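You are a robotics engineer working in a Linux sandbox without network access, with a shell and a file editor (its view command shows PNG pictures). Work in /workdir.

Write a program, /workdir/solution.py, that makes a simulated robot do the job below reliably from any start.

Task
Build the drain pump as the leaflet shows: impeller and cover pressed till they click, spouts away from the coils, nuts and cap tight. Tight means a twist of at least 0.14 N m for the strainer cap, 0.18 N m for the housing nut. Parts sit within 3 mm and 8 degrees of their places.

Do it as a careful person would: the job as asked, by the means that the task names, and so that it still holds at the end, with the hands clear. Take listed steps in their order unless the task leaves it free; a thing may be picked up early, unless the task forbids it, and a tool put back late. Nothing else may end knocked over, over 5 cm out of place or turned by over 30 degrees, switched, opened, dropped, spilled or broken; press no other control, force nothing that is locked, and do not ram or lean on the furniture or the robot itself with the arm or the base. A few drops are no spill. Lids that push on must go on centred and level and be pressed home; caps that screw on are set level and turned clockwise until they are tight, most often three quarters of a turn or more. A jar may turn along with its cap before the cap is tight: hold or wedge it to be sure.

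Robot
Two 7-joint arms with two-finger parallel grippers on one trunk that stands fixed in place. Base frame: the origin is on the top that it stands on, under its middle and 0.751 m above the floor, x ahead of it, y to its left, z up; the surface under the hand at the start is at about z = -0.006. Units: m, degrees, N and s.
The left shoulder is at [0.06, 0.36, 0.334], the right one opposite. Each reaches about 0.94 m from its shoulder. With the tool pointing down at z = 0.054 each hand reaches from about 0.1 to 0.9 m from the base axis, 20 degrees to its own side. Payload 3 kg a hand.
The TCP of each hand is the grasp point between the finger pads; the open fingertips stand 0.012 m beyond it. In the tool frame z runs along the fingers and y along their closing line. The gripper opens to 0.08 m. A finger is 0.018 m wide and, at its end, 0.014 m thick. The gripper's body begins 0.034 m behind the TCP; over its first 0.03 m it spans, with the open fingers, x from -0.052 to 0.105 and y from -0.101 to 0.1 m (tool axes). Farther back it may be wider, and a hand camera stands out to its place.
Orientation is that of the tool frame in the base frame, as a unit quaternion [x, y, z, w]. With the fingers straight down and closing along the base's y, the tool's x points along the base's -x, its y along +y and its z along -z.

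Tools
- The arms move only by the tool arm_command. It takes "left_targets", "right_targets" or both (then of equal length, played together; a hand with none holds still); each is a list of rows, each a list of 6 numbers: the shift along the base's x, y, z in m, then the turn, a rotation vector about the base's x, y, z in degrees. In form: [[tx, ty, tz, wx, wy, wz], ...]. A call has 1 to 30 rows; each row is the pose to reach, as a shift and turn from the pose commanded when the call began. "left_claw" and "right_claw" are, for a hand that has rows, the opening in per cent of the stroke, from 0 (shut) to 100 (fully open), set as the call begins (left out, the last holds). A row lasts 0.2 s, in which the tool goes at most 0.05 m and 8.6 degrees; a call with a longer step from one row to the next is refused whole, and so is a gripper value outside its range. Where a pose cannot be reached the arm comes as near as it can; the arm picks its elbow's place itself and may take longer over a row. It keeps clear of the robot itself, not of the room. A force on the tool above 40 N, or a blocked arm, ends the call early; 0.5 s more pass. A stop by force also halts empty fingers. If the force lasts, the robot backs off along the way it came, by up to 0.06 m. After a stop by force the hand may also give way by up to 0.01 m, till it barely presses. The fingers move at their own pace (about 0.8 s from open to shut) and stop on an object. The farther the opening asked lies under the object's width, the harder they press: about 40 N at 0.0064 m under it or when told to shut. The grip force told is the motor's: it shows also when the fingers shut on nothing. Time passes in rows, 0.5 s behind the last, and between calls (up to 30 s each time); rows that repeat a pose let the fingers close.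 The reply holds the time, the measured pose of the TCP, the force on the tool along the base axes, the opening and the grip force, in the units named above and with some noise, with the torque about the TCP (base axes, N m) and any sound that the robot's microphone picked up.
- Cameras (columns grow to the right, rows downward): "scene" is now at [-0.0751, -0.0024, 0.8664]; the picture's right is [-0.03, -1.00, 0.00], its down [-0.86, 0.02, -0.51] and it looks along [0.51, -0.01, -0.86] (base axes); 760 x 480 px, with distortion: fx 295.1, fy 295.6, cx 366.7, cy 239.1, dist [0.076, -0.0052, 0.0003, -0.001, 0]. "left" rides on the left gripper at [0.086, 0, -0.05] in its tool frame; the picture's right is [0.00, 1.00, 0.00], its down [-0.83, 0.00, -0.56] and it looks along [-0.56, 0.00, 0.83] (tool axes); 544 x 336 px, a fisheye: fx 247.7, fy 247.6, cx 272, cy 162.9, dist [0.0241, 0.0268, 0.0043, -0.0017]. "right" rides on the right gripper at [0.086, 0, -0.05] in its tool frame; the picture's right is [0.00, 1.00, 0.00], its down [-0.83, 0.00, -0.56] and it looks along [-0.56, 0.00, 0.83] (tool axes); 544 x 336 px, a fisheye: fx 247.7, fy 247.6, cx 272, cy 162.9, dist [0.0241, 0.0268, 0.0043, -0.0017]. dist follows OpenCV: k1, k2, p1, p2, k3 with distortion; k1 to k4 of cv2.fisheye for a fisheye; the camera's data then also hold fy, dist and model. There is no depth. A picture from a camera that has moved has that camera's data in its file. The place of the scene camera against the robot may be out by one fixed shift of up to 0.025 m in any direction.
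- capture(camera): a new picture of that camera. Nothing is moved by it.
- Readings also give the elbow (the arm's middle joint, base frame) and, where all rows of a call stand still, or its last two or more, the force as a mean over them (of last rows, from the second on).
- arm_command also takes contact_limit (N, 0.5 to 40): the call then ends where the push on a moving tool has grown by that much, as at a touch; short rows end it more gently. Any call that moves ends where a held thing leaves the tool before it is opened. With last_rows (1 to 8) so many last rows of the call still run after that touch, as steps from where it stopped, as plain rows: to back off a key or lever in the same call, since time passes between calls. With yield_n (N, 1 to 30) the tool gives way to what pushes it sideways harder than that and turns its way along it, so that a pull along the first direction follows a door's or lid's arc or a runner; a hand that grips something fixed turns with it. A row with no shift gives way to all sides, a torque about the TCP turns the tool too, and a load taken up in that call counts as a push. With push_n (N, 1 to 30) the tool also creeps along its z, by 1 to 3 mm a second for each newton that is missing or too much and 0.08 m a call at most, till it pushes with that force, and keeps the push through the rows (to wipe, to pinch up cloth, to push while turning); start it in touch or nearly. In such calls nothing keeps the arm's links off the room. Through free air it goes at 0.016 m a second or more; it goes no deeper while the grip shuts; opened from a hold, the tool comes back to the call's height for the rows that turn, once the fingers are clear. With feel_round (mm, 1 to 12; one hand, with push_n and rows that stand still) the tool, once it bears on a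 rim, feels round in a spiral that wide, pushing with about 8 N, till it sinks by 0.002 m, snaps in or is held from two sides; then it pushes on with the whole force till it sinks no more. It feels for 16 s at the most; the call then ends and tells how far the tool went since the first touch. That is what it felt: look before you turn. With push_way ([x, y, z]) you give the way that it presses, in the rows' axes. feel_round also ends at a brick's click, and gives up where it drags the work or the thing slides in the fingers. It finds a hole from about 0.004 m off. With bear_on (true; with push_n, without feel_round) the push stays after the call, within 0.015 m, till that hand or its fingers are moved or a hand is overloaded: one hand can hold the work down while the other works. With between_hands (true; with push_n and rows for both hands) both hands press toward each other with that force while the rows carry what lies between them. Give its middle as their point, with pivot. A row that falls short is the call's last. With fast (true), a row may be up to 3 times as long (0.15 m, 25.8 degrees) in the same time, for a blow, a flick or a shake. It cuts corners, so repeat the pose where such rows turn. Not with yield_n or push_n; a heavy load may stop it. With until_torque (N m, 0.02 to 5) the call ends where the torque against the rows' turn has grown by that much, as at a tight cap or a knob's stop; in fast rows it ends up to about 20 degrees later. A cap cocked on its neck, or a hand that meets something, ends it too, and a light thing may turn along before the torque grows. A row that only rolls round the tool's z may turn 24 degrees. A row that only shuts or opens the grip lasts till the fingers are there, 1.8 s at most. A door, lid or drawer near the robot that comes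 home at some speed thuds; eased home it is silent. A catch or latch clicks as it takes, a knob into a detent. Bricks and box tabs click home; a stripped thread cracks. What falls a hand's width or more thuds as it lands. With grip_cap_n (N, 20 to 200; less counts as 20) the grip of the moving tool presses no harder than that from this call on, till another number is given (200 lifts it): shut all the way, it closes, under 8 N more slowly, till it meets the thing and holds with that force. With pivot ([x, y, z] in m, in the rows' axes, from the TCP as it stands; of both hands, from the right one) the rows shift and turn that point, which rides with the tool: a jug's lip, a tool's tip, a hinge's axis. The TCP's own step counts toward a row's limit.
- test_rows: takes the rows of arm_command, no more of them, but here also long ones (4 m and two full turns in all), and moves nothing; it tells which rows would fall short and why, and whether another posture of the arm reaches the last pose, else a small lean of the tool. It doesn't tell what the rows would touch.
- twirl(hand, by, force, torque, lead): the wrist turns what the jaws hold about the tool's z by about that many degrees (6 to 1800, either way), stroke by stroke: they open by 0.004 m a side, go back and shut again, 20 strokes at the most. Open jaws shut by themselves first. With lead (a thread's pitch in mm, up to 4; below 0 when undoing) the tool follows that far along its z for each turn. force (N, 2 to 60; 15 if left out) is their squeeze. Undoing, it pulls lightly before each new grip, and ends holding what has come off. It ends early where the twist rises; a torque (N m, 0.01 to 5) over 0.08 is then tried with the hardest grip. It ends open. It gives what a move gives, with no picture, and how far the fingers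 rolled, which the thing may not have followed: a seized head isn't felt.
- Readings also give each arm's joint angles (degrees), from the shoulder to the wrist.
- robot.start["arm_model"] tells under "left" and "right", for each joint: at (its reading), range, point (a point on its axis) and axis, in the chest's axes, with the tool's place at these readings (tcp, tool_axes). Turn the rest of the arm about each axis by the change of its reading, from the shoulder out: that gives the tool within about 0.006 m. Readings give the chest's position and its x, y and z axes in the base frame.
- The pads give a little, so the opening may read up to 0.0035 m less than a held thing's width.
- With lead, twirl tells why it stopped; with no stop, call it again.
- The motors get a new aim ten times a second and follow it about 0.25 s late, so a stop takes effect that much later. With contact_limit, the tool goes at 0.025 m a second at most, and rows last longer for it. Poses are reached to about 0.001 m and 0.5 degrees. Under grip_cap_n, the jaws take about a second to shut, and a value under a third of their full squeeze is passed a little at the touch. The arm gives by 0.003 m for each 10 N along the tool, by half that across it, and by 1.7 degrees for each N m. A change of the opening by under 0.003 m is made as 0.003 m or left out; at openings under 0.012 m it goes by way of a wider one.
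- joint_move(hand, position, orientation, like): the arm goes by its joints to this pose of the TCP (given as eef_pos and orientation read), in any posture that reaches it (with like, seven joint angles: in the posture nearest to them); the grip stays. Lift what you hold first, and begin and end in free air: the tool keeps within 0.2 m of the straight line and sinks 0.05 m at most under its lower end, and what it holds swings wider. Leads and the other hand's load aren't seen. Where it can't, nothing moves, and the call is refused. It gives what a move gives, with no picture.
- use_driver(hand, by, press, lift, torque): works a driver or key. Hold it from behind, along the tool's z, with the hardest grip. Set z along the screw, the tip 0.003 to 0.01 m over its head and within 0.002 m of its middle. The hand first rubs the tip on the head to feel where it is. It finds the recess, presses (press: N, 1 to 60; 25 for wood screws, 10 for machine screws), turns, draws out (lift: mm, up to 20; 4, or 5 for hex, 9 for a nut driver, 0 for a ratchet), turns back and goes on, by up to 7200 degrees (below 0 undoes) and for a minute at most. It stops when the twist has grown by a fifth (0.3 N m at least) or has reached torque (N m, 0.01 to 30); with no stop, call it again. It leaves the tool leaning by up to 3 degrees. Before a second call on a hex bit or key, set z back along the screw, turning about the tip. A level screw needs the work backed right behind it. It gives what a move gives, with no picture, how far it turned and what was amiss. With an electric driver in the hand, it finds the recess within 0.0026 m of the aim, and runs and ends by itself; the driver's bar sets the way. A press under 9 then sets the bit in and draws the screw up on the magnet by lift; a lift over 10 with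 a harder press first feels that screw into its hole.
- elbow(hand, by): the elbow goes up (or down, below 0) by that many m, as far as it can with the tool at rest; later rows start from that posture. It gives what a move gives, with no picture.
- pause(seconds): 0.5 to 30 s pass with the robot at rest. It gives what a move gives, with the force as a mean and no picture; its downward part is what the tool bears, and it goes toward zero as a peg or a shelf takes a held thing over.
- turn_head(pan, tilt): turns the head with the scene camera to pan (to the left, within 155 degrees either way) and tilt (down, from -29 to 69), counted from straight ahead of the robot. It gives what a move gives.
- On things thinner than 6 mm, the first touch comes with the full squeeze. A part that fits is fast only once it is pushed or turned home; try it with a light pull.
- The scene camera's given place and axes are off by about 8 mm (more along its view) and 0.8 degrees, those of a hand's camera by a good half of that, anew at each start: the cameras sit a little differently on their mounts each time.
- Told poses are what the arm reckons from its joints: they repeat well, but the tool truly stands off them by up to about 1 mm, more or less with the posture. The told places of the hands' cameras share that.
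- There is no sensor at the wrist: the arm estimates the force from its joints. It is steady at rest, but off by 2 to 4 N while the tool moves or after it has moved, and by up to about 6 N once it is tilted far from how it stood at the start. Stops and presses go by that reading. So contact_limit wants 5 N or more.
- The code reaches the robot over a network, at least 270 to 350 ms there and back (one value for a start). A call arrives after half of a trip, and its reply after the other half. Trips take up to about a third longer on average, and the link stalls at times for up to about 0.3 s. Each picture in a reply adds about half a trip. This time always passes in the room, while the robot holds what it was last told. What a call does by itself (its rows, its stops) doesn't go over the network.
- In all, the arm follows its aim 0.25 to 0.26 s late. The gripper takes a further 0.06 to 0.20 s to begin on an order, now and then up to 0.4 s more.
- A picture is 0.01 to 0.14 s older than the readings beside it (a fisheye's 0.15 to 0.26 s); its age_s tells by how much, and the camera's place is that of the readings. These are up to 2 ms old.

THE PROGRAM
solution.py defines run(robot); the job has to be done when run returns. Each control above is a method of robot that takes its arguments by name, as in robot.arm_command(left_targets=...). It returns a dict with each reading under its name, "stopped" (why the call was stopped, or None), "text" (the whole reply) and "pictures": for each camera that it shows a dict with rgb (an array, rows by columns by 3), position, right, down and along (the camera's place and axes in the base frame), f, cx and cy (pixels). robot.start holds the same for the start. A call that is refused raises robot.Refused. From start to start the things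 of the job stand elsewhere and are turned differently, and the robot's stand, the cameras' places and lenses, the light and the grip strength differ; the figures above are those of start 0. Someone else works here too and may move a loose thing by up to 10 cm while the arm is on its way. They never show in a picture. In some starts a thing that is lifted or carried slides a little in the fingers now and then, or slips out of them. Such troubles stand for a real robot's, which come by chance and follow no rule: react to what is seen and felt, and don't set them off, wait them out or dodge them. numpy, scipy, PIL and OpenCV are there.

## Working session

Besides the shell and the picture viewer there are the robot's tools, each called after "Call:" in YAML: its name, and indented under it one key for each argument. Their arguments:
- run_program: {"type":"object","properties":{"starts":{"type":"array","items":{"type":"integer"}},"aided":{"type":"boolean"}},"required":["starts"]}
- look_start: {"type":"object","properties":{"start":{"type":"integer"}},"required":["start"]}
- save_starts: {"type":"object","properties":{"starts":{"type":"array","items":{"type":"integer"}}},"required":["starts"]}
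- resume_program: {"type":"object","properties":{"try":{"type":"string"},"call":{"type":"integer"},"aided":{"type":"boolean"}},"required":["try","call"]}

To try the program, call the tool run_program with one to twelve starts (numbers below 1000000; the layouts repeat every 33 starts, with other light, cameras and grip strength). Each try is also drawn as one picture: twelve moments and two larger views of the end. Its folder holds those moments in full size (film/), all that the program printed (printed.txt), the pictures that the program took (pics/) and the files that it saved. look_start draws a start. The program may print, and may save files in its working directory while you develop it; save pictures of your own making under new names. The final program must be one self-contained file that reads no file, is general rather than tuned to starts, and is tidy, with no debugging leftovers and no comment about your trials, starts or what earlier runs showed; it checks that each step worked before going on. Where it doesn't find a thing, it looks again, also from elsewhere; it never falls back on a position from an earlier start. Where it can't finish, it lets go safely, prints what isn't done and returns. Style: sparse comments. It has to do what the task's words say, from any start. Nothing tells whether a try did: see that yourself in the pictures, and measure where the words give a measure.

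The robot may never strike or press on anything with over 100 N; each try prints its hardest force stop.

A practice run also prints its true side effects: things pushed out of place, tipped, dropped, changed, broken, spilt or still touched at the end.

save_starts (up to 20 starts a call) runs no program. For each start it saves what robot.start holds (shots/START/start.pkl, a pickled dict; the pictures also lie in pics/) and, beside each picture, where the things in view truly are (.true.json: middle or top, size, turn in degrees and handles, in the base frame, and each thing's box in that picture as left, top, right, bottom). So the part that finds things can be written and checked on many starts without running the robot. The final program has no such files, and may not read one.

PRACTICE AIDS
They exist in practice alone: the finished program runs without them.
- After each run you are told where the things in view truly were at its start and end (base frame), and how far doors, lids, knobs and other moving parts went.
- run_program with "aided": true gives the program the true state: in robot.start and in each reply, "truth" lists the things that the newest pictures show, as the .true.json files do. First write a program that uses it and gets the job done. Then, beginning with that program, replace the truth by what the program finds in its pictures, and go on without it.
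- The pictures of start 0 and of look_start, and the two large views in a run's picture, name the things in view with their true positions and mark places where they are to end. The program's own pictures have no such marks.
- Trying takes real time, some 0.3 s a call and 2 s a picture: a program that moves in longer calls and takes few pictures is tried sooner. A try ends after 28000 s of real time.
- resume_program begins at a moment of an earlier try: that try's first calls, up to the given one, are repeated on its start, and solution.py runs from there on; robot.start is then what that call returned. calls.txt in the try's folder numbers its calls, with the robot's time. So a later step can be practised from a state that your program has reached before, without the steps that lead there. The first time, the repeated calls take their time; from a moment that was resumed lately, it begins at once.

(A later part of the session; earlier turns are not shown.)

```bash
cd /workdir && cat src/i_scout.py src/f_search.py
```

```text
# ---------------------------------------------------------------- keeping track of things

COPPER = (-0.7, 0.8, 0.06)
SURE, LIKELY, SEEN = 0.6, 0.45, 0.36


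class Scout:
    """Finds the things on the table and measures where they are."""

    def __init__(self, cell):
        self.cell, self.mosaic = cell, None

    def explore(self):
        cell = self.cell
        for arm in cell.arms:
            arm.glide(shift(z=max(0.35 - arm.pose[2, 3], 0)) @ arm.pose)
        for arm in sorted(cell.arms, key=lambda arm: arm.posture[0]):
            arm.travel(PARKED)
        for offset in (0, 15, -12):
            views = self.survey(offset)
            self.find_leaflet(views)
            if self.find_pump(views) and all(self.calibrate(arm, views) for arm in self.by_readiness()):
                cell.table = cell.pump.pose[2, 3]
                self.take_stock(views)
                cell.headroom = 0
                return
        raise Trouble("the motor was not found")

    def by_readiness(self):
        return sorted(self.cell.arms, key=lambda arm: arm.parked)

    def survey(self, offset):
        return [view for arm in self.by_readiness() for view in arm.survey(offset)]

    def find_leaflet(self, views):
        mosaic = Mosaic(views, self.cell.table + 6 * MM)
        rise = np.clip(np.gradient(mosaic.tone[..., 0], axis=0), -0.05, 0.05) * (mosaic.points[..., 0] > 0.3)
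        for pose in mosaic.oblongs(rise, np.array([0.004, 0.21]), 0.03, np.arange(-25, 26), 1):
            self.cell.leaflet = Thing(LEAFLET, pose)

    def find_pump(self, views):
        cell, pump = self.cell, self.cell.pump
        others, attitudes = cell.things([pump]), [turn(Z, a) for a in range(0, 360, 6)]
        for spot in Mosaic(views, cell.table + 0.04, others).spots(COPPER, 0.04, 6):
            merit, pose = identify(best_views(views, spot, 1), pump.shape, attitudes, np.r_[spot[:2], cell.table],
                                   shifts(0.04), others)
            if merit > LIKELY:
                pump.pose = placed(turn(Z, heading(pose[:3, 0])), pose[:3, 3])
                return True
        return False

    def calibrate(self, arm, views):
        """Measures, on the motor, where a camera truly sits on its hand."""
        pump, camera = self.cell.pump, arm.camera
        middle, others = apply(pump.pose, MOTOR.middle), self.cell.things([pump])
        views = best_views([view for view in views if view.camera is camera], middle, 4)
        views += arm.look_round(middle, 0.21, 6, turning=1)
        for search in (20, 5):
            mount, pose = camera.mount, pump.pose

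            def scenery(x):
                camera.mount, pump.pose = stepped(mount, x[:6] * POSE_UNITS), stepped(pose, x[6:] * POSE_UNITS)
                return [(view, MOTOR, pump.pose, others) for view in views]

            sights = adjust(scenery, (6, 6, 6, 0.5, 0.5, 0.5, 5, 5, 5, 0.01, 0.01, 3), search)[1]
        if support(sights) < LIKELY:
            camera.mount = camera.told
        return support(sights) >= LIKELY

    def take_stock(self, views):
        """Finds the boards and all loose parts anew."""
        cell = self.cell
        cell.boards = []
        for part in cell.loose:
            part.pose = None
        self.mosaic = Mosaic(views, cell.table + BOARD_HEIGHT, cell.things())
        wood = np.clip(self.mosaic.tone[..., 1], 0, 0.3) * self.mosaic.top
        for pose in self.mosaic.oblongs(wood, HOUSING_BOARD.high[:2], 0.02, np.arange(-90, 90, 3), 3):
            pose[2, 3], near = cell.table, best_views(views, pose[:3, 3], 4)
            merit, pose, shape = best((*refine(near, shape, pose @ turn(Z, a), FLAT_ON_TABLE, cell.things()), shape)
                                      for shape, a in ((HOUSING_BOARD, 0), (ROTOR_BOARD, 0), (ROTOR_BOARD, 180)))
            if merit > LIKELY and len(cell.boards) < 2:
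                cell.boards.append(Thing(shape, pose))
        for part in sorted(cell.loose, key=lambda part: -part.radius / 40 - 3 * abs(part.tone[1])):
            part.pose = next(self.candidates(part, views), None)

    def candidates(self, part, views):
        """Poses at which the views seem to show a part: the clear ones first."""
        cell, doubtful = self.cell, []
        others = cell.things([part])
        mosaic = Mosaic(views, cell.table + 4 * MM + min(part.shape.middle[2], 0.016), others)
        for spot in mosaic.spots(part.tone, part.radius * MM, 12):
            moves = shifts(0.008 + part.shape.reach / 4)
            found = self.recognise(part, best_views(views, spot, 3), np.r_[spot[:2], cell.table], moves, SURE)
            if found[0] > SURE:
                yield found[1]
            elif found[0] > SEEN:
                doubtful.append(found)
        yield from (pose for _, pose in sorted(doubtful, key=lambda found: -found[0])[:3])

    def recognise(self, part, views, spot, moves, enough):
        found, others, body = (0, None), self.cell.things([part]), part.shape.solids[0].pose
        for attitudes in part.attitudes():
            if views and found[0] < enough:
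                merit, pose = identify(views, part.shape, attitudes, spot, moves, others)
                end_for_end = pose @ body @ turn(X, 180) @ inverse(body)
                if part.shape is CAP:
                    pose = best(sweep(views, CAP, way, np.zeros((1, 3)), others) for way in (pose, end_for_end))[1]
                elif tilt(pose) > 45 and merit > SEEN:
                    merit, pose = best([(merit, pose), refine(views, part.shape, end_for_end, LOOSE, others)])
                if self.credible(part, apply(pose, part.shape.middle)):
                    found = best([found, (merit - 0.02 * (tilt(pose) > 45), pose)])
        return found

    def credible(self, part, point):
        """A part is not within the robot, and hardly where it has twice seemed to be but could not be taken."""
        gaps = [thing.shape.distance(apply(inverse(thing.pose), point)) for thing in self.cell.body]
        return min(gaps) > 0 and sum(norm(point - spot) < 0.025 for spot in part.dead_ends) < 2

    def look_at(self, point, distance, count, side=None):
        """Views of a point, if need be from a given side, by the arm that is best placed for it."""
        def awkwardness(arm):
            return abs(norm((point - arm.chain.shoulder)[:2]) - 0.4) + 0.3 * arm.parked

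        views = []
        for farther, arm in itertools.product((0, 0.06, 0.12), sorted(self.cell.arms, key=awkwardness)):
            if len(views) < min(count, 2):
                views += arm.look_round(point, distance + farther, count, side=side)
        return views

    def inspect(self, part, pose):
        """Looks closely at where a part should be; if it is there, measures its pose."""
        part.pose, middle = pose, apply(pose, part.shape.middle)
        foot = max(apply(pose, part.shape.points)[:, 2].min() - BOARD_HEIGHT, self.cell.table)
        views = self.look_at(middle, 0.15 + 0.6 * part.shape.reach, 3)
        merit, pose = self.recognise(part, views, np.r_[middle[:2], foot], shifts(0.012), 0.7)
        part.pose = None
        if merit > LIKELY:
            part.pose = pose
            part.pose = self.settled(part, self.hollow_down(pose, views) if part.shape is COVER else pose)
        return part.pose is not None

    def hollow_down(self, pose, views):
        """The cover's pose, rolled so that its foot is the one long face that is open."""
        about = shift(*COVER.middle)
        rolls = sorted((pose @ about @ turn(X, a) @ inverse(about) for a in range(0, 360, 90)), key=tilt)
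        inner = np.mgrid[-5:6:2, -2:3:2, :1].reshape(3, -1).T * MM
        frame = np.mgrid[-11:12:22, -4:5:2, :1].reshape(3, -1).T * MM
        for roll in rolls[:0:-1]:
            def frontal(view):
                return unit(roll[:3, 3] - view.pose[:3, 3]) @ roll[:3, 2]

            if max(map(frontal, views)) < SIDE_ON:
                views = views + self.look_at(roll[:3, 3], 0.17, 1, side=-roll[:3, 2])
            view = max(views, key=frontal)
            seen = refine([view], COVER, roll, (1, 1, 1, 0.01, 0.01, 0.01), search=3)[1]
            within, around = (sample(view.image, view.pixels(apply(seen, points))).mean() for points in (inner, frame))
            if frontal(view) > 0.3 and within < 0.8 * around:
                return roll
        return rolls[0]

    def settled(self, part, pose):
        """A measured pose, levelled if the part stands on even ground, and freed of a round part's spin."""
        middle, axis = apply(pose, part.shape.middle), pose[:3, 2]
        if not part.topples and axis[2] < 0:
            axis = -axis
        if angle(axis, Z) < (2 if self.level_under(part.shape, pose) is None else 7):
            axis = Z
        if part.period:
            pose = swing(pose[:3, 2], axis) @ pose
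        else:
            pose = turn(Z, heading(axis)) @ turn(Y, angle(axis, Z))
        return placed(pose, middle) @ shift(*-part.shape.middle)

    def level_under(self, shape, pose, margin=0.0):
        """The height of the ground under a shape, or None if an edge runs under it."""
        points = apply(pose, shape.points)
        for flat, place in self.cell.things():
            if is_flat(flat.corners[0]):
                local = apply(inverse(place), points)
                outside = np.maximum(local - flat.high, flat.low - local)[:, :2].max(1)
                if outside.min() < margin:
                    return apply(place, flat.corners[0])[:, 2].max() if outside.max() < -margin else None
        return self.cell.table

    def locate(self, part):
        """Measures a part where it was last seen, or else looks round there, or else all over the table."""
        last = part.pose
        if last is not None:
            if self.inspect(part, last):
                return
            views = self.look_at(np.r_[last[:2, 3], self.cell.table], 0.33, 3)
            if any(self.inspect(part, pose) for pose in self.candidates(part, views)):
                return
        for offset in (8, -8):
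            views = self.survey(offset)
            self.track_pump(best_views(views, self.cell.pump.pose[:3, 3], 3))
            self.take_stock(views)
            rivals = {other: other.pose for other in self.cell.loose if other.radius < 20 and other is not part}
            for other in rivals:
                other.pose = None
            poses = [part.pose] * (part.pose is not None) + list(self.candidates(part, views))
            for other, pose in rivals.items():
                other.pose = pose
            if any(self.inspect(part, pose) for pose in poses):
                return
        part.dead_ends.clear()
        raise Trouble("it was not found")

    def follow_pump(self, views):
        pump = self.cell.pump
        merit, pose = refine(views, pump.shape, pump.pose, FLAT_ON_TABLE, self.cell.things([pump]), 8)
        if merit > SEEN:
            pump.pose = pose
        return merit > SEEN

    def track_pump(self, views):
        """Measures the pump in some views, and searches for it if it is not where it was."""
        cell, pump = self.cell, self.cell.pump
        for _ in range(3):
            if self.follow_pump(views):
                return
            if self.find_pump(self.look_at(pump.pose[:3, 3], 0.38, 3)) or self.find_pump(self.survey(0)):
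                pump.pose[2, 3] = cell.table
            views = self.look_at(apply(pump.pose, pump.shape.middle), 0.24, 2)
        raise Trouble("the pump was not found")


# ---------------------------------------------------------------- finding things

TONES = np.array([[1 / 3, 1, 0.5], [1 / 3, 0, -1], [1 / 3, -1, 0.5]], np.float32)
FLAT_ON_TABLE, LOOSE = (5, 5, 0.01, 0.01, 0.01, 3), (3, 3, 2, 5, 5, 5)
TONE_SPREAD = np.array([0.35, 0.2, 0.1], np.float32)


class Mosaic:
    """The table from above, pieced together from views, as brightness, warmth and redness against the bare top."""

    STEP = 2.5 * MM

    def __init__(self, views, height, others=()):
        rows, columns = np.mgrid[-0.06:0.7:self.STEP, -0.78:0.78:self.STEP]
        self.points = np.stack([rows, columns, np.full_like(rows, height)], axis=-1)
        total, weights = np.zeros_like(self.points), np.full_like(rows, 1e-9)
        for view in views:
            pixels = view.pixels(self.points)
            weight = unit(view.pose[:3, 3] - self.points)[..., 2] ** 12 * sample(view.openness(others), pixels)
            total, weights = total + weight[..., None] * np.log(sample(view.image, pixels) + 4), weights + weight
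        self.seen = weights > 1e-3
        nearest = ndimage.distance_transform_edt(~self.seen, return_distances=False, return_indices=True)
        tone = (total / weights[..., None] @ TONES)[tuple(nearest)].astype(np.float32)
        bare = [ndimage.percentile_filter(tone[4::8, 4::8, k], share, 15) for k, share in enumerate((65, 20, 50))]
        self.tone = tone - cv2.resize(cv2.blur(np.dstack(bare), (3, 3)), tone.shape[1::-1])
        self.grain = oriented(self.tone / TONE_SPREAD, 0.2) * self.seen[..., None]
        patches = ndimage.label(self.seen & (self.mean(norm(self.grain), 6 * MM) < 0.1))[0]
        even = np.argwhere(((patches > 0) & (np.bincount(patches.ravel())[patches] * self.STEP ** 2 > 0.02)).T)
        outline = [cv2.convexHull(even.astype(np.int32))] if len(even) else []
        self.top = cv2.fillPoly(np.zeros(rows.shape, np.uint8), outline, 1) > 0
        for corners in outlines(others, flat=True):
            cv2.polylines(self.grain, [cv2.convexHull(self.cells(corners)[:, ::-1].copy())], True, (0, 0), 4)

    def cells(self, points):
        return np.round((points - self.points[0, 0])[..., :2] / self.STEP).astype(np.int32)

    def grid(self, radius):
        reach = int(radius / self.STEP)
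        return np.moveaxis(np.mgrid[-reach:reach + 1, -reach:reach + 1], 0, -1) * self.STEP

    def mean(self, image, radius):
        disc = norm(self.grid(radius)) <= radius
        return cv2.filter2D(image.astype(np.float32), -1, disc / disc.sum())

    def peaks(self, score, apart, count):
        score, found = np.where(self.seen, score, 0), []
        while len(found) < count and score.max() > 0:
            found.append(np.unravel_index(score.argmax(), score.shape))
            score[norm(self.points - self.points[found[-1]]) < apart] = 0
        return found

    def spots(self, tone, radius, count):
        """The likeliest places of a thing of some tone and size: it has sharp edges all round, unlike a shadow."""
        outline = self.mean(norm(self.grain), radius + 4 * MM) - norm(self.mean(self.grain, radius + 4 * MM))
        likeness = np.exp(-0.5 * norm((self.tone - tone) / TONE_SPREAD) ** 2)
        score = self.mean(likeness, radius) - 0.7 * self.mean(likeness, radius + 16 * MM)
        score *= np.maximum(outline - 0.03, 0) * self.top * self.mean(self.seen, 0.06)
        return [self.points[at] for at in self.peaks(score, radius + 0.012, count)]

    def oblongs(self, image, half, rim, yaws, count):
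        """Poses of the rectangles that stand out most from a rim round them."""
        grid, scores = self.grid(norm(half) + rim), []
        for yaw in yaws:
            out = np.abs(grid @ turn(Z, yaw)[:2, :2]) - half
            inside, around = (out < 0).all(-1), (out < rim).all(-1) & (out >= 0).any(-1)
            scores.append(cv2.filter2D(image.astype(np.float32), -1, inside / inside.sum() - around / around.sum()))
        scores = np.dstack(scores)
        return [placed(turn(Z, yaws[scores[at].argmax()]), self.points[at])
                for at in self.peaks(scores.max(-1), max(1.5 * min(half), 0.03), count)]


def best_views(views, point, count):
    """The views that have a point nearest and clear of the fingers."""
    clear = [view for view in views
             if view.camera.covers(pixel := view.pixels(point)) and 15 < pixel[1] < FINGER_ROW]
    return sorted(clear, key=lambda view: norm(view.pose[:3, 3] - point))[:count]


def best(trials):
    return max(trials, key=lambda trial: trial[0])


def sweep(views, shape, pose, moves, others):
    """How much of the pictures' edges a shape explains at the best of some shifts of a pose, and that pose."""
    middle, score = apply(pose, shape.middle), np.zeros(len(moves))
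    for view in views:
        sight = Sight(view, shape, pose, others, most=300)
        if len(sight.rows):
            at, across = sight.project(pose)
            grain = sample(view.grain, (view.pixels(middle + moves) - view.pixels(middle))[:, None] + at)
            score += grain.reshape(len(moves), -1) @ (doubled(across) * sight.trust[:, None]).ravel()
            score -= 0.25 * sight.trust.sum()
    return score.max(), shift(*moves[score.argmax()]) @ pose


def shifts(radius, heights=(0, BOARD_HEIGHT / 2, BOARD_HEIGHT)):
    span = np.arange(-radius, radius + MM, 2 * MM)
    return np.array(list(itertools.product(span, span, heights)))


def nudged(shape, pose, step):
    """A pose shifted by mm and turned by degrees about the shape's middle."""
    about = shift(*shape.middle)
    return stepped(pose @ about, step * POSE_UNITS) @ inverse(about)


def refine(views, shape, pose, doubt, others=(), search=0):
    """The support for a shape at the pose that fits best near a given one, and that pose."""
    if not views:
        return 0, pose
    step, sights = adjust(lambda x: [(view, shape, nudged(shape, pose, x), others) for view in views], doubt, search)
    return support(sights), nudged(shape, pose, step)


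def climb(views, shape, pose, others):
    """Tips, turns and shifts a shape for as long as it then explains more edges."""
    moves = shifts(4 * MM + 0.08 * shape.reach, (-3 * MM, 0, 3 * MM))
    found = sweep(views, shape, pose, moves, others)
    for size in (12, 9, 5, 3):
        turns = [turn(Z, a + 10 * size)[:3, 0] for a in range(0, 360, 60)] + [Z / 2, -Z / 2]
        poses = [nudged(shape, found[1], np.r_[0, 0, 0, size * axis]) for axis in turns]
        found = best([found] + [sweep(views, shape, pose, moves, others) for pose in poses])
    return found[1]


def footing(shape, pose):
    """The point of the ground under the middle of a resting shape."""
    return np.r_[apply(pose, shape.middle)[:2], apply(pose, shape.points)[:, 2].min()]


def identify(views, shape, attitudes, spot, moves, others):
    """Like refine, for a shape that rests within some shifts of a spot, close to one of some attitudes."""
    poses = [shift(*(spot - footing(shape, attitude))) @ attitude for attitude in attitudes]
    rough, fits = best(sweep(views, shape, pose, moves, others) for pose in poses)[1], []
    for start in (rough, climb(views, shape, rough, others)):
        merit, pose = refine(views, shape, start, LOOSE, others)
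        sunk = spot[2] - apply(pose, shape.points)[:, 2].min()
        fits.append((merit - 20 * max(sunk - 8 * MM, 0), pose))
    return best(fits)
```

```bash
cd /workdir && cat src/j_plan.py
```

```text
# ---------------------------------------------------------------- planning

APPROACH, HOVER = 0.045, 0.032
OPEN_BY, RELEASE_BY = 14 * MM, 9 * MM
EASY, AWKWARD = 7.5, 14
CHANGE_ARMS = 1.2


@dataclasses.dataclass
class Goal:
    """A pose at which a part is let go, and the height from which it is lowered."""

    pose: np.ndarray
    rise: float = APPROACH
    leeway: float = 0

    def eased(self, shape, grasp):
        """The goal, tipped within its leeway so that a hand with this grasp leans less."""
        down = (self.pose @ grasp)[:3, 2]
        tip = turn(unit(np.cross(down, -Z)), np.clip(angle(down, -Z) - 26, 0, self.leeway))
        pose = placed(tip @ self.pose, self.pose[:3, 3])
        sunk = (shape.points @ self.pose[2, :3]).min() - (shape.points @ pose[2, :3]).min()
        return Goal(shift(z=sunk) @ pose, self.rise)


@dataclasses.dataclass
class Pick:
    cost: float
    arm: Arm = None
    grasp: np.ndarray = None
    width: float = 0.0
    opening: float = 0.0
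    posture: np.ndarray = None


@dataclasses.dataclass
class Load:
    part: Part
    pose: np.ndarray
    width: float
    seen: np.ndarray
    origin: np.ndarray


def cheapest(options):
    return min(options, key=lambda option: option[0], default=(np.inf, None, None))


class Planner:
    """Chooses arms and grasps for one part, with all other things where they are now."""

    def __init__(self, scout, part):
        self.scout, self.cell, self.part, self.known = scout, scout.cell, part, {}

    def access(self, arm, pose, away, gap, ignore):
        key = arm.side, gap, len(ignore), (np.r_[pose.ravel(), away].round(4) + 0).tobytes()
            self.known[key] = arm.access(pose, away, gap, ignore)

    def seats(self):
        part, taken = self.part, [other.place for other in self.cell.fitted if other.shape is self.part.shape]
        return [Goal(self.cell.pump.pose @ seat, (part.entry - part.release) * MM + HOVER)
                for place in part.places if place not in taken for seat in part.seats(place, part.release)]

    def standing(self, spot):
        return [Goal(shift(*spot) @ turn(Z, yaw), leeway=self.part.rights)
                for yaw in range(0, 360, 30 if self.part.keyed else 15)]

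    def resting(self, spot, attitudes):
        poses = [turn(Z, yaw) @ attitude for yaw in range(0, 360, 45) for attitude in attitudes]
        return [Goal(shift(*(spot - footing(self.part.shape, pose))) @ pose) for pose in poses]

    def lying(self, spot):
        return self.resting(spot, [turn(Y, 90) @ turn(Z, spin) for spin in ((90, 270) if self.part.keyed else (0,))])

    def delivery(self, arm, grasp, width, goals, start):
        """The cost, first posture and goal of the best way to lower the part with a grasp, from a posture."""
        options = []
        for goal in goals:
            goal = goal.eased(self.part.shape, grasp) if goal.leeway else goal
            tool = goal.pose @ grasp
            if tool[2, 2] < -0.25:
                cost, posture = self.access(arm, tool, goal.rise * Z, width + RELEASE_BY, [self.part])
                if posture is not None:
                    options.append((cost + np.abs(posture - start)[1:] @ JOINT_SWEEP[1:] / 200, posture, goal))
        return cheapest(options)

    def transfer(self, pose, goals, limit=np.inf, any_way=False, rough=False):
        """The best pick of the part at a pose by which one arm can take it to one of the goals."""
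        grasps, play = (self.part.pinches(pose), RELEASE_BY) if rough else (self.part.grasps(pose), OPEN_BY)
        pick, ignore = Pick(limit), [] if pose is self.part.pose else [self.part]
        arms = [arm for arm in self.scout.by_readiness()
                if any(norm((goal.pose[:3, 3] - arm.chain.shoulder)[:2]) < 0.9 for goal in goals)]
        for (cost, grasp, width), arm in itertools.product(grasps, arms):
            if cost + 1.7 > pick.cost or pick.arm and any_way:
                break
            tool = pose @ grasp
            for way in (Z, unit(Z - tool[:3, 2])):
                reaching, posture = self.access(arm, tool, APPROACH * way, width + play, ignore)
                if posture is not None or tool[2, 2] < -0.9:
                    break
            cost += reaching + 0.4 * arm.parked
            if cost + 0.7 < pick.cost:
                cost += self.delivery(arm, grasp, width, goals, posture)[0]
                if cost < pick.cost:
                    pick = Pick(cost, arm, grasp, width, width + play, posture)
        return pick

    def clearings(self, count):
        """Even, free spots on the table, those with most room and in easy reach of both arms first."""
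        cell, mosaic, shape = self.cell, self.scout.mosaic, self.part.shape
        points = mosaic.points[::6, ::6][(mosaic.seen & (mosaic.mean(mosaic.top, 0.09) > 0.99))[::6, ::6]]
        points = points[norm(points - cell.pump.pose[:3, 3]) < 0.45]
        radius = max(norm(shape.points[:, :2]).max(), shape.high[2] / 2)
        upright = np.concatenate(outlines(cell.things([self.part]), flat=False))
        room = cdist(points[:, :2], upright[upright[:, 2] < 0.2, :2]).min(1) - radius
        stretch = np.max([np.abs(norm((points - arm.chain.shoulder)[:, :2]) - 0.48) for arm in cell.arms], axis=0)
        merit = np.minimum(room, 0.07) - 0.4 * np.maximum(stretch, 0.1)
        disc, spots = Shape(Drum(radius / MM, 0, 1)), []
        for k in np.argsort(-merit):
            if len(spots) < count and room[k] > 0.015 and all(norm(spot - points[k]) > 0.06 for spot in spots):
                level = self.scout.level_under(disc, shift(*points[k]), 5 * MM)
                spots += [] if level is None else [np.r_[points[k, :2], level]]
        return spots

    def staged(self, goals, onward, ease, limit=np.inf, rough=False):
        """The best pick toward those goals from which the part can be taken onward with some ease, and those goals."""
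        if not self.transfer(self.part.pose, goals, limit, True, rough).arm:
            return None
        if self.part.keyed or tilt(goals[0].pose) > 45:
            goals = [goal for goal in goals if self.transfer(goal.pose, onward, ease, any_way=True).arm]
        elif not self.transfer(goals[0].pose, onward, ease, any_way=True).arm:
            return None
        pick = self.transfer(self.part.pose, goals, limit, rough=rough)
        return (pick, goals) if pick.arm else None

    def moves(self):
        """Picks with their goals, in the order of choice; one that takes the part right to the pump has no goals."""
        pose, seats = self.part.pose, self.seats()
        direct = self.transfer(pose, seats, AWKWARD + 6)
        if direct.cost < EASY:
            yield direct, None
        spots, toppled = self.clearings(8), round(tilt(pose) / 90)
        for spot in spots:
            yield self.staged(self.standing(spot), seats, min(direct.cost - 2, EASY), direct.cost)
        if direct.arm:
            yield direct, None
        for ease, spot in itertools.product((EASY, AWKWARD), spots if toppled else ()):
            yield self.staged(self.lying(spot), self.standing(spot), ease)
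        for ease, spot in itertools.product((EASY, AWKWARD), spots):
            onward = (seats, self.standing(spot), self.lying(spot))[toppled]
            yield self.staged(self.resting(spot, [pose]), onward, ease, rough=True)

    def next_move(self):
        for move in filter(None, self.moves()):
            return move
        self.part.dead_ends.append(apply(self.part.pose, self.part.shape.middle))
        raise Trouble("no arm can take it")

    def push(self, point, gap, along=None):
        """The arm, first posture and tool pose that bring the fingertips down on a point.

        With along, the fingers stand on both sides of the point on about that line.
        """
        found = np.inf, None, None, None
        yaws = range(0, 360, 15) if along is None else (90, 270, 70, 110, 250, 290)
        zero = heading(self.cell.pump.pose[:3, 0] if along is None else along)
        for lean, arm in itertools.product((0, 12, -12, 20, -20, 28, -28, 40), self.cell.arms):
            cost = (lean / 20) ** 2 + CHANGE_ARMS * arm.parked
            for yaw in yaws if cost + 1 < found[0] else ():
                pose = shift(*point) @ hand_pose(zero + yaw, lean)
                pose = pose @ shift(np.sign(lean) * PAD_HALF * MM, 0, -PAD_TIP * MM)
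                effort, posture = arm.access(shift(z=2 * MM) @ pose, APPROACH * Z, gap, [self.part])
                askew = 0 if along is None else abs(yaw % 180 - 90) / 40
                found = cheapest([found, (cost + effort + askew, arm, posture, pose)])
        if found[1] is None:
            raise Trouble("no arm can get at it")
        return found[1:]

    def stroke(self, point, gap):
        """The arm, first posture and angle of the best clockwise stroke about an upright axis through a point."""
        found = np.inf, None, None, None
        for lean in (0, 7, -10, 18):
            poses = [shift(*point) @ hand_pose(yaw, lean) for yaw in range(480, 0, -5)]
            free = self.cell.arms[0].hand_room(poses, gap, ignore=[self.part]) > 4 * MM
            counts = {k: min(np.r_[free[k:], False].argmin(), 25) for k in np.flatnonzero(free[:72])}
            for k, arm in itertools.product(sorted(counts, key=counts.get, reverse=True), self.scout.by_readiness()):
                cost = abs(lean) / 5 + CHANGE_ARMS * arm.parked
                if counts[k] > 3 and cost + 1.5 + 50 / (counts[k] - 1) < found[0]:
                    effort, posture = arm.access(poses[k], 0.03 * Z, gap, [self.part])
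                    steps = 0 if posture is None else arm.span(posture, poses[k:k + counts[k]]) - 1
                    if steps > 2:
                        found = cheapest([found, (cost + effort + 50 / steps, arm, posture, 5 * steps)])
        if found[1] is None:
            raise Trouble("no arm can turn it")
        return found[1:]
```

```bash
cd /workdir && cat src/k_fit.py
```

```text
# ---------------------------------------------------------------- assembling

TOUCH = 6
STOP_TWIST = 0.3
IN_HAND, LOOSE_IN_HAND = (2, 0.5, 2, 0.7, 3, 0.7), (3, 1.5, 3, 2, 4, 3)


class Fitter:
    """Puts the parts on the motor, one after the other."""

    def __init__(self, robot):
        self.cell = Cell(robot)
        self.scout = Scout(self.cell)

    def install(self, part):
        cell = self.cell
        cell.caution, cell.clicked, inserted = 0.0, False, False
        for attempt in range(14):
            cell.setbacks = min(attempt, 3)
            try:
                if not inserted and self.height(part) is None or self.review(part) is None:
                    arm, inserted = self.fetch(part), False
                    self.insert(arm, part)
                    inserted = True
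                    if self.review(part) is None:
                        raise Trouble("it does not sit in its place")
                self.fasten(part)
                break
            except Trouble as trouble:
                print(f"{part.name}: {trouble}")
                self.recover()
        else:
            raise Trouble(f"the {part.name} could not be fitted")
        yaw = 0 if part.keyed else heading((inverse(cell.pump.pose) @ part.pose)[:3, 0])
        cell.pump.shape = cell.pump.shape.joined(part.shape, part.seat @ turn(Z, yaw))
        cell.loose.remove(part)
        cell.fitted.append(part)

    def fetch(self, part):
        """Returns an arm that holds the part in a way fit for the pump."""
        for _ in range(5):
            self.scout.locate(part)
            pick, goals = Planner(self.scout, part).next_move()
            self.take(part, pick)
            if goals is None:
                return pick.arm
            self.set_down(pick.arm, goals)
        raise Trouble("it could not be brought into reach")

    def take(self, part, pick):
        arm, others = pick.arm, self.cell.things([part])
        arm.grip(pick.opening)
        arm.travel(pick.posture)
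        above = arm.aim
        merit, pose = refine([arm.look()], part.shape, part.pose, (2, 2, 0.01, 0.01, 0.01, 0.01), others, 4)
        if merit < SEEN or norm(difference(pose, part.pose)[:3]) > 3 * MM:
            raise Trouble("it is no longer where it was")
        if arm.glide(pose @ pick.grasp, 0.005, contact_limit=TOUCH + 2)["stopped"]:
            raise Trouble("the hand met something on its way to it")
        arm.grip(0)
        held, free = inverse(pick.grasp), [2] if part.shape is SEAL else [0, 2]
        held[free, 3] = (inverse(arm.pose) @ pose)[free, 3]
        view = arm.look()
        ways = [turn(Z, twist) @ held for twist in ((0, -7, 7, -14, 14) if tilt(pose) > 45 else (0,))]
        held = next((way for way in ways if refine([view], part.shape, view.tool @ way, [1] * 6, others, 3)[0] > SEEN),
                    None)
        if held is None or abs(arm.gap - pick.width) > 4.5 * MM:
            raise Trouble("the fingers did not close on it properly")
        arm.load, part.pose = Load(part, held, pick.width, held, pose), None
        merit, seen = self.see_load(arm, view, held, 3)
        if merit > LIKELY:
            arm.load.seen = seen
        if arm.glide(above, 0.01)["stopped"]:
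            raise Trouble("lifting it was stopped")

    def see_load(self, arm, view, held, search):
        part, others = arm.load.part, self.cell.things()
        step, sights = adjust(lambda x: [(view, part.shape, view.tool @ stepped(held, x * POSE_UNITS), others)],
                              LOOSE_IN_HAND if part.by_eye else IN_HAND, search)
        return support(sights), stepped(held, step * POSE_UNITS)

    def check_load(self, arm):
        """Follows a part that has slid in the fingers; returns the view."""
        load, shape, view = arm.load, arm.load.part.shape, arm.look()
        slid = inverse(view.tool) @ climb([view], shape, view.tool @ load.seen, self.cell.things())
        slid = stepped(load.seen, difference(load.seen, slid) * (1, 0, 1, 0, 1, load.part.by_eye))
        starts = [(load.seen, 0), (slid, 0)] + [(turn(Y, lean) @ load.seen, 14) for lean in (0, -8, 8)]
        fits = [self.see_load(arm, view, *start) for start in starts]
        merit, seen = best([(fits[0][0] + 0.12, fits[0][1])] + fits[1:])
        if merit < SEEN or not arm.holds():
            raise Trouble("it does not sit in the fingers as it did")
        before, now = (view.pixels(apply(view.tool @ pose, shape.points)) for pose in (load.seen, seen))
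        if load.part.by_eye:
            load.pose = load.seen = seen
        elif norm(now - before).mean() > 1:
            load.pose, load.seen = seen @ inverse(load.seen) @ load.pose, seen
        return view

    def hover(self, arm, goals, ground):
        """Brings the load above the best of some goals on a thing; returns that goal's pose on the thing."""
        load, first = arm.load, ground.pose
        for _ in range(4):
            before = ground.pose
            moved = [dataclasses.replace(goal, pose=before @ inverse(first) @ goal.pose) for goal in goals]
            _, posture, goal = Planner(self.scout, load.part).delivery(arm, inverse(load.pose), load.width, moved,
                                                                       arm.posture)
            if posture is None:
                raise Trouble("its place is out of reach with this grasp")
            arm.travel(posture)
            view, place = self.check_load(arm), inverse(before) @ goal.pose
            if ground is self.cell.pump:
                self.scout.track_pump([view])
            error = difference(arm.pose, shift(z=goal.rise) @ ground.pose @ place @ inverse(load.pose))
            if norm(error[:3]) < 6 * MM and norm(error[3:]) < 5:
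                return place
        raise Trouble("it could not be lined up")

    def let_go(self, arm, rise):
        part = arm.load.part
        part.pose, opening, arm.load = arm.pose @ arm.load.pose, arm.load.width + RELEASE_BY, None
        arm.grip(opening)
        arm.glide(shift(z=rise) @ arm.aim, 0.01)

    def set_down(self, arm, goals):
        place = self.hover(arm, goals, Thing(None, np.eye(4)))
        tool = place @ inverse(arm.load.pose)
        if not arm.glide(shift(z=5 * MM) @ tool, 0.005, contact_limit=TOUCH)["stopped"]:
            arm.glide(shift(z=-MM) @ tool, 0.002, contact_limit=TOUCH)
        self.let_go(arm, APPROACH)

    def insert(self, arm, part):
        """Lowers the part into its place; where it catches, lifts it, looks and tries a little to one side."""
        pump, depth = self.cell.pump, (part.entry - part.release) * MM
        unobstructed = pump.pose
        seat = self.hover(arm, Planner(self.scout, part).seats(), pump)
        part.place = min(part.places, key=lambda place: norm(seat[:2, 3] / MM - place))
        for attempt, aside in enumerate(np.array([0, 0, 0, 0.8, 0.8, 1.2, 1.2, 1.5, 1.5, 1.8]) * MM):
            for above in (0.012, 0.004):
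                tool = shift(z=depth + above) @ pump.pose @ seat @ inverse(arm.load.pose)
                if arm.glide(tool, 0.005, contact_limit=TOUCH + 2)["stopped"]:
                    raise Trouble("it was stopped above its place")
                if part.by_eye or attempt and above < 0.01:
                    self.scout.follow_pump([self.check_load(arm)])
            unmoved = norm(difference(pump.pose, unobstructed) / POSE_UNITS) < 3
            base = unobstructed if unmoved and attempt in (2, 4, 6) else pump.pose
            tool = shift(*aside * turn(Z, 110 * attempt)[:3, 0]) @ base @ seat @ inverse(arm.load.pose)
            if self.sink(arm, tool, depth) < (4 * MM if attempt < 3 else depth / 2):
                return self.let_go(arm, depth + HOVER)
        raise Trouble("it did not go into its place")

    def sink(self, arm, tool, depth):
        """Lowers the load to a tool pose, feeling for the way where it is stopped; returns how far it stays above."""
        for height, stride in ((depth + 2.5 * MM, 2 * MM), (max(depth - 5 * MM, 0), 1.5 * MM), (0, 3 * MM)):
            if arm.glide(shift(z=height) @ tool, stride, contact_limit=TOUCH)["stopped"] or not height:
                break
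        for feeling in (True, True, False):
            short = arm.pose[2, 3] - tool[2, 3]
            if not arm.holds():
                raise Trouble("it slipped out of the fingers")
            if not feeling or short < 2.5 * MM or arm.load.part.by_eye and short > depth - 6 * MM:
                return short
            arm.rows(np.zeros((2, 6)), push_n=TOUCH, push_way=[0, 0, -1], feel_round=2)
            arm.glide(shift(z=min(tool[2, 3] - arm.pose[2, 3], 0)) @ arm.pose, 3 * MM, contact_limit=TOUCH)

    def height(self, part):
        """How many mm the part's rim stands above its home, or None if the part has not gone into its place."""
        if part.pose is None:
            return None
        pose = inverse(self.cell.pump.pose @ part.seat) @ part.pose
        off = (apply(pose, part.shape.middle) - part.shape.middle) / MM
        askew = max(tilt(pose), abs(wrap(heading(pose[:3, 0]), part.period)) if part.keyed else 0)
        if norm(off[:2]) > 9 if part.shape is SEAL else norm(off[:2]) > 4 or askew > 12:
            return None
        return off[2] + part.radius * np.radians(tilt(pose)) if part.home + off[2] < part.release + 5 else None

    def review(self, part, arm=None):
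        """Measures the pump and the part on it, and returns the part's height."""
        cell = self.cell
        part.pose = cell.pump.pose @ part.seat if self.height(part) is None else part.pose
        views = (arm.look_round if arm else self.scout.look_at)(apply(part.pose, part.shape.high * Z), 0.17, 2)
        if not views:
            raise Trouble("it cannot be seen")
        self.scout.track_pump(views)
        shape, home, others = part.showing or part.shape, cell.pump.pose @ part.seat, cell.things([part])
        attitudes = [home @ turn(Z, spin) for spin in range(0, 1 if part.keyed else part.period or 1, 10)]
        pose = best(sweep(views, shape, attitude, shifts(2 * MM, np.arange(-2, 12) * MM), others)
                    for attitude in attitudes)[1]
        merit, pose = refine(views, shape, pose, (2, 2, 2, 3, 3, 3), others)
        if merit < SURE:
            attitudes += [turn(Z, a) @ turn(Y, 30) for a in range(0, 360, 20) if shape is SEAL]
            astray = identify(views, shape, attitudes, footing(shape, home),
                              shifts(0.014, np.arange(0, part.entry - part.home + 3, 2) * MM), others)
            merit, pose = best([(merit, pose), (astray[0] - 0.05, astray[1])])
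        seen = merit > part.evident and pose[2, 3] > home[2, 3] - part.sunk * MM
        part.pose = pose if seen else home
        return self.height(part) if seen else None

    def fasten(self, part):
        """Presses, screws or nudges the part home, and checks that it is."""
        if part.twist:
            self.screw(part)
        elif part.clicks:
            self.press(part, (14, 22, 28))
        elif self.height(part) < part.snug:
            return
        elif part.shape is SEAL:
            if tilt(part.pose) > 15:
                self.nudge(part)
                self.review(part)
            self.nudge(part)
        else:
            self.press(part, (14,))
        height = self.review(part)
        if height is None or height > part.slack:
            raise Trouble("it is not home")
        if part.clicks and not self.cell.clicked:
            raise Trouble("it has not clicked")

    def press(self, part, forces):
        """Presses on the part's top, harder and harder till it clicks."""
        top = apply(part.pose, part.shape.high * Z)
        arm, posture, pose = Planner(self.scout, part).push(top, part.push_gap * MM)
        arm.grip(part.push_gap * MM)
        arm.travel(posture)
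        above = arm.aim
        if arm.glide(shift(z=4 * MM) @ pose, 0.005, contact_limit=TOUCH + 2)["stopped"]:
            raise Trouble("the fingers met something above it")
        for force in forces:
            arm.glide(shift(z=-0.018) @ pose, 0.8 * MM, contact_limit=force)
            arm.glide(shift(z=2 * MM) @ pose, 0.005)
            if self.cell.clicked:
                break
        arm.glide(above, 0.01)

    def nudge(self, part):
        """Shoves a ring that has caught on the way down to and fro between the open fingers, so that it drops."""
        play, seat = 9 * MM, (self.cell.pump.pose @ part.seat)[:3, 3]
        point = np.r_[seat[:2], max(footing(part.shape, part.pose)[2], seat[2]) + 2.5 * MM]
        low_side, gap = part.pose[:3, 2] + (part.pose[:3, 3] - seat) / 0.03, 2 * (part.radius * MM + play)
        arm, posture, pose = Planner(self.scout, part).push(point, gap, low_side)
        arm.grip(gap)
        arm.travel(posture)
        above, inward = arm.aim, -np.sign(pose[:3, 1] @ low_side)
        if not arm.glide(pose, 0.004, contact_limit=TOUCH)["stopped"]:
            for shove in (play + (0.7 + tilt(part.pose) / 10) * MM, -play - 0.7 * MM, 0):
                arm.glide(pose @ shift(y=inward * shove), 0.002, contact_limit=TOUCH + 2)
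        arm.glide(above, 0.01)

    def screw(self, part):
        """Turns the part clockwise, stroke by stroke, till the twist stops stroke after stroke."""
        cell, opening = self.cell, part.grips[0][1] * MM + RELEASE_BY
        point = np.r_[part.place, part.home + 27] * MM
        arm = Planner(self.scout, part).stroke(apply(cell.pump.pose, point), opening)[0]
        if arm.parked:
            self.review(part, arm)
        arm, posture, stroke = Planner(self.scout, part).stroke(apply(cell.pump.pose, point), opening)
        arm.grip(opening)
        arm.travel(posture)
        above = arm.aim
        start = placed(above, apply(cell.pump.pose, point))
        for height in (0.008, 0):
            if arm.glide(shift(z=height) @ start, 0.005, contact_limit=TOUCH)["stopped"]:
                raise Trouble("the fingers did not get round it")
        most, stops, stiff = 20 if tilt(start) > 179 else 8, [], False
        for _ in range(int(360 * (9 / part.pitch + 1) / stroke) + 20):
            turning, pace = (15, 2.5) if stiff else (stroke, min(150 / part.radius, most))
            step = np.array([0, 0, -part.pitch * MM * turning / 360, 0, 0, -turning])
            reply = arm.rows(np.outer(np.linspace(0, 1, int(turning / pace) + 2), step), 0, until_torque=STOP_TWIST)
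            if arm.gap < opening - 0.015:
                raise Trouble("it is not between the fingers")
            twist, turned = arm.reading("ft_torque")[2], wrap(heading(arm.aim[:3, 1]) - heading(start[:3, 1]))
            rolls = [stepped(start, np.r_[np.zeros(5), a]) for a in np.linspace(turned, 0, int(abs(turned) / most) + 2)]
            arm.rows([np.zeros(6)] + [difference(arm.aim, pose) for pose in rolls], opening)
            stops.append("torque" in (reply["stopped"] or ""))
            stiff = stops[-1] or twist - arm.reading("ft_torque")[2] > part.twist + 0.1
            if sum(stops[-5:]) == 4:
                arm.glide(above, 0.01)
                return
        raise Trouble("it did not get tight")

    def recover(self):
        """Frees the hands after a step went wrong: what they still hold is set down."""
        for arm in self.cell.arms:
            with contextlib.suppress(Trouble):
                if arm.load and not arm.holds():
                    part, pose = arm.load.part, arm.pose @ arm.load.pose
                    part.pose, arm.load = placed(pose, np.r_[pose[:2, 3], self.cell.table]), None
                if not arm.load and arm.reading("gripper_force") > 5:
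                    arm.grip(arm.gap + RELEASE_BY)
                arm.back_off()
                if arm.load:
                    self.unload(arm)

    def unload(self, arm):
        load, planner = arm.load, Planner(self.scout, arm.load.part)
        spots = planner.clearings(5)
        for goals in (*map(planner.standing, spots), [Goal(load.origin)], *map(planner.lying, spots)):
            if planner.delivery(arm, inverse(load.pose), load.width, goals, arm.posture)[1] is not None:
                return self.set_down(arm, goals)


def run(robot):
    fitter = Fitter(robot)
    cell = fitter.cell
    try:
        fitter.scout.explore()
        for part in list(cell.loose):
            fitter.install(part)
    except Trouble as trouble:
        print(f"Stopped: {trouble}. Not done: {', '.join(part.name for part in cell.loose)}.")
    for arm in cell.arms:
        with contextlib.suppress(Trouble):
            arm.travel(PARKED)
```

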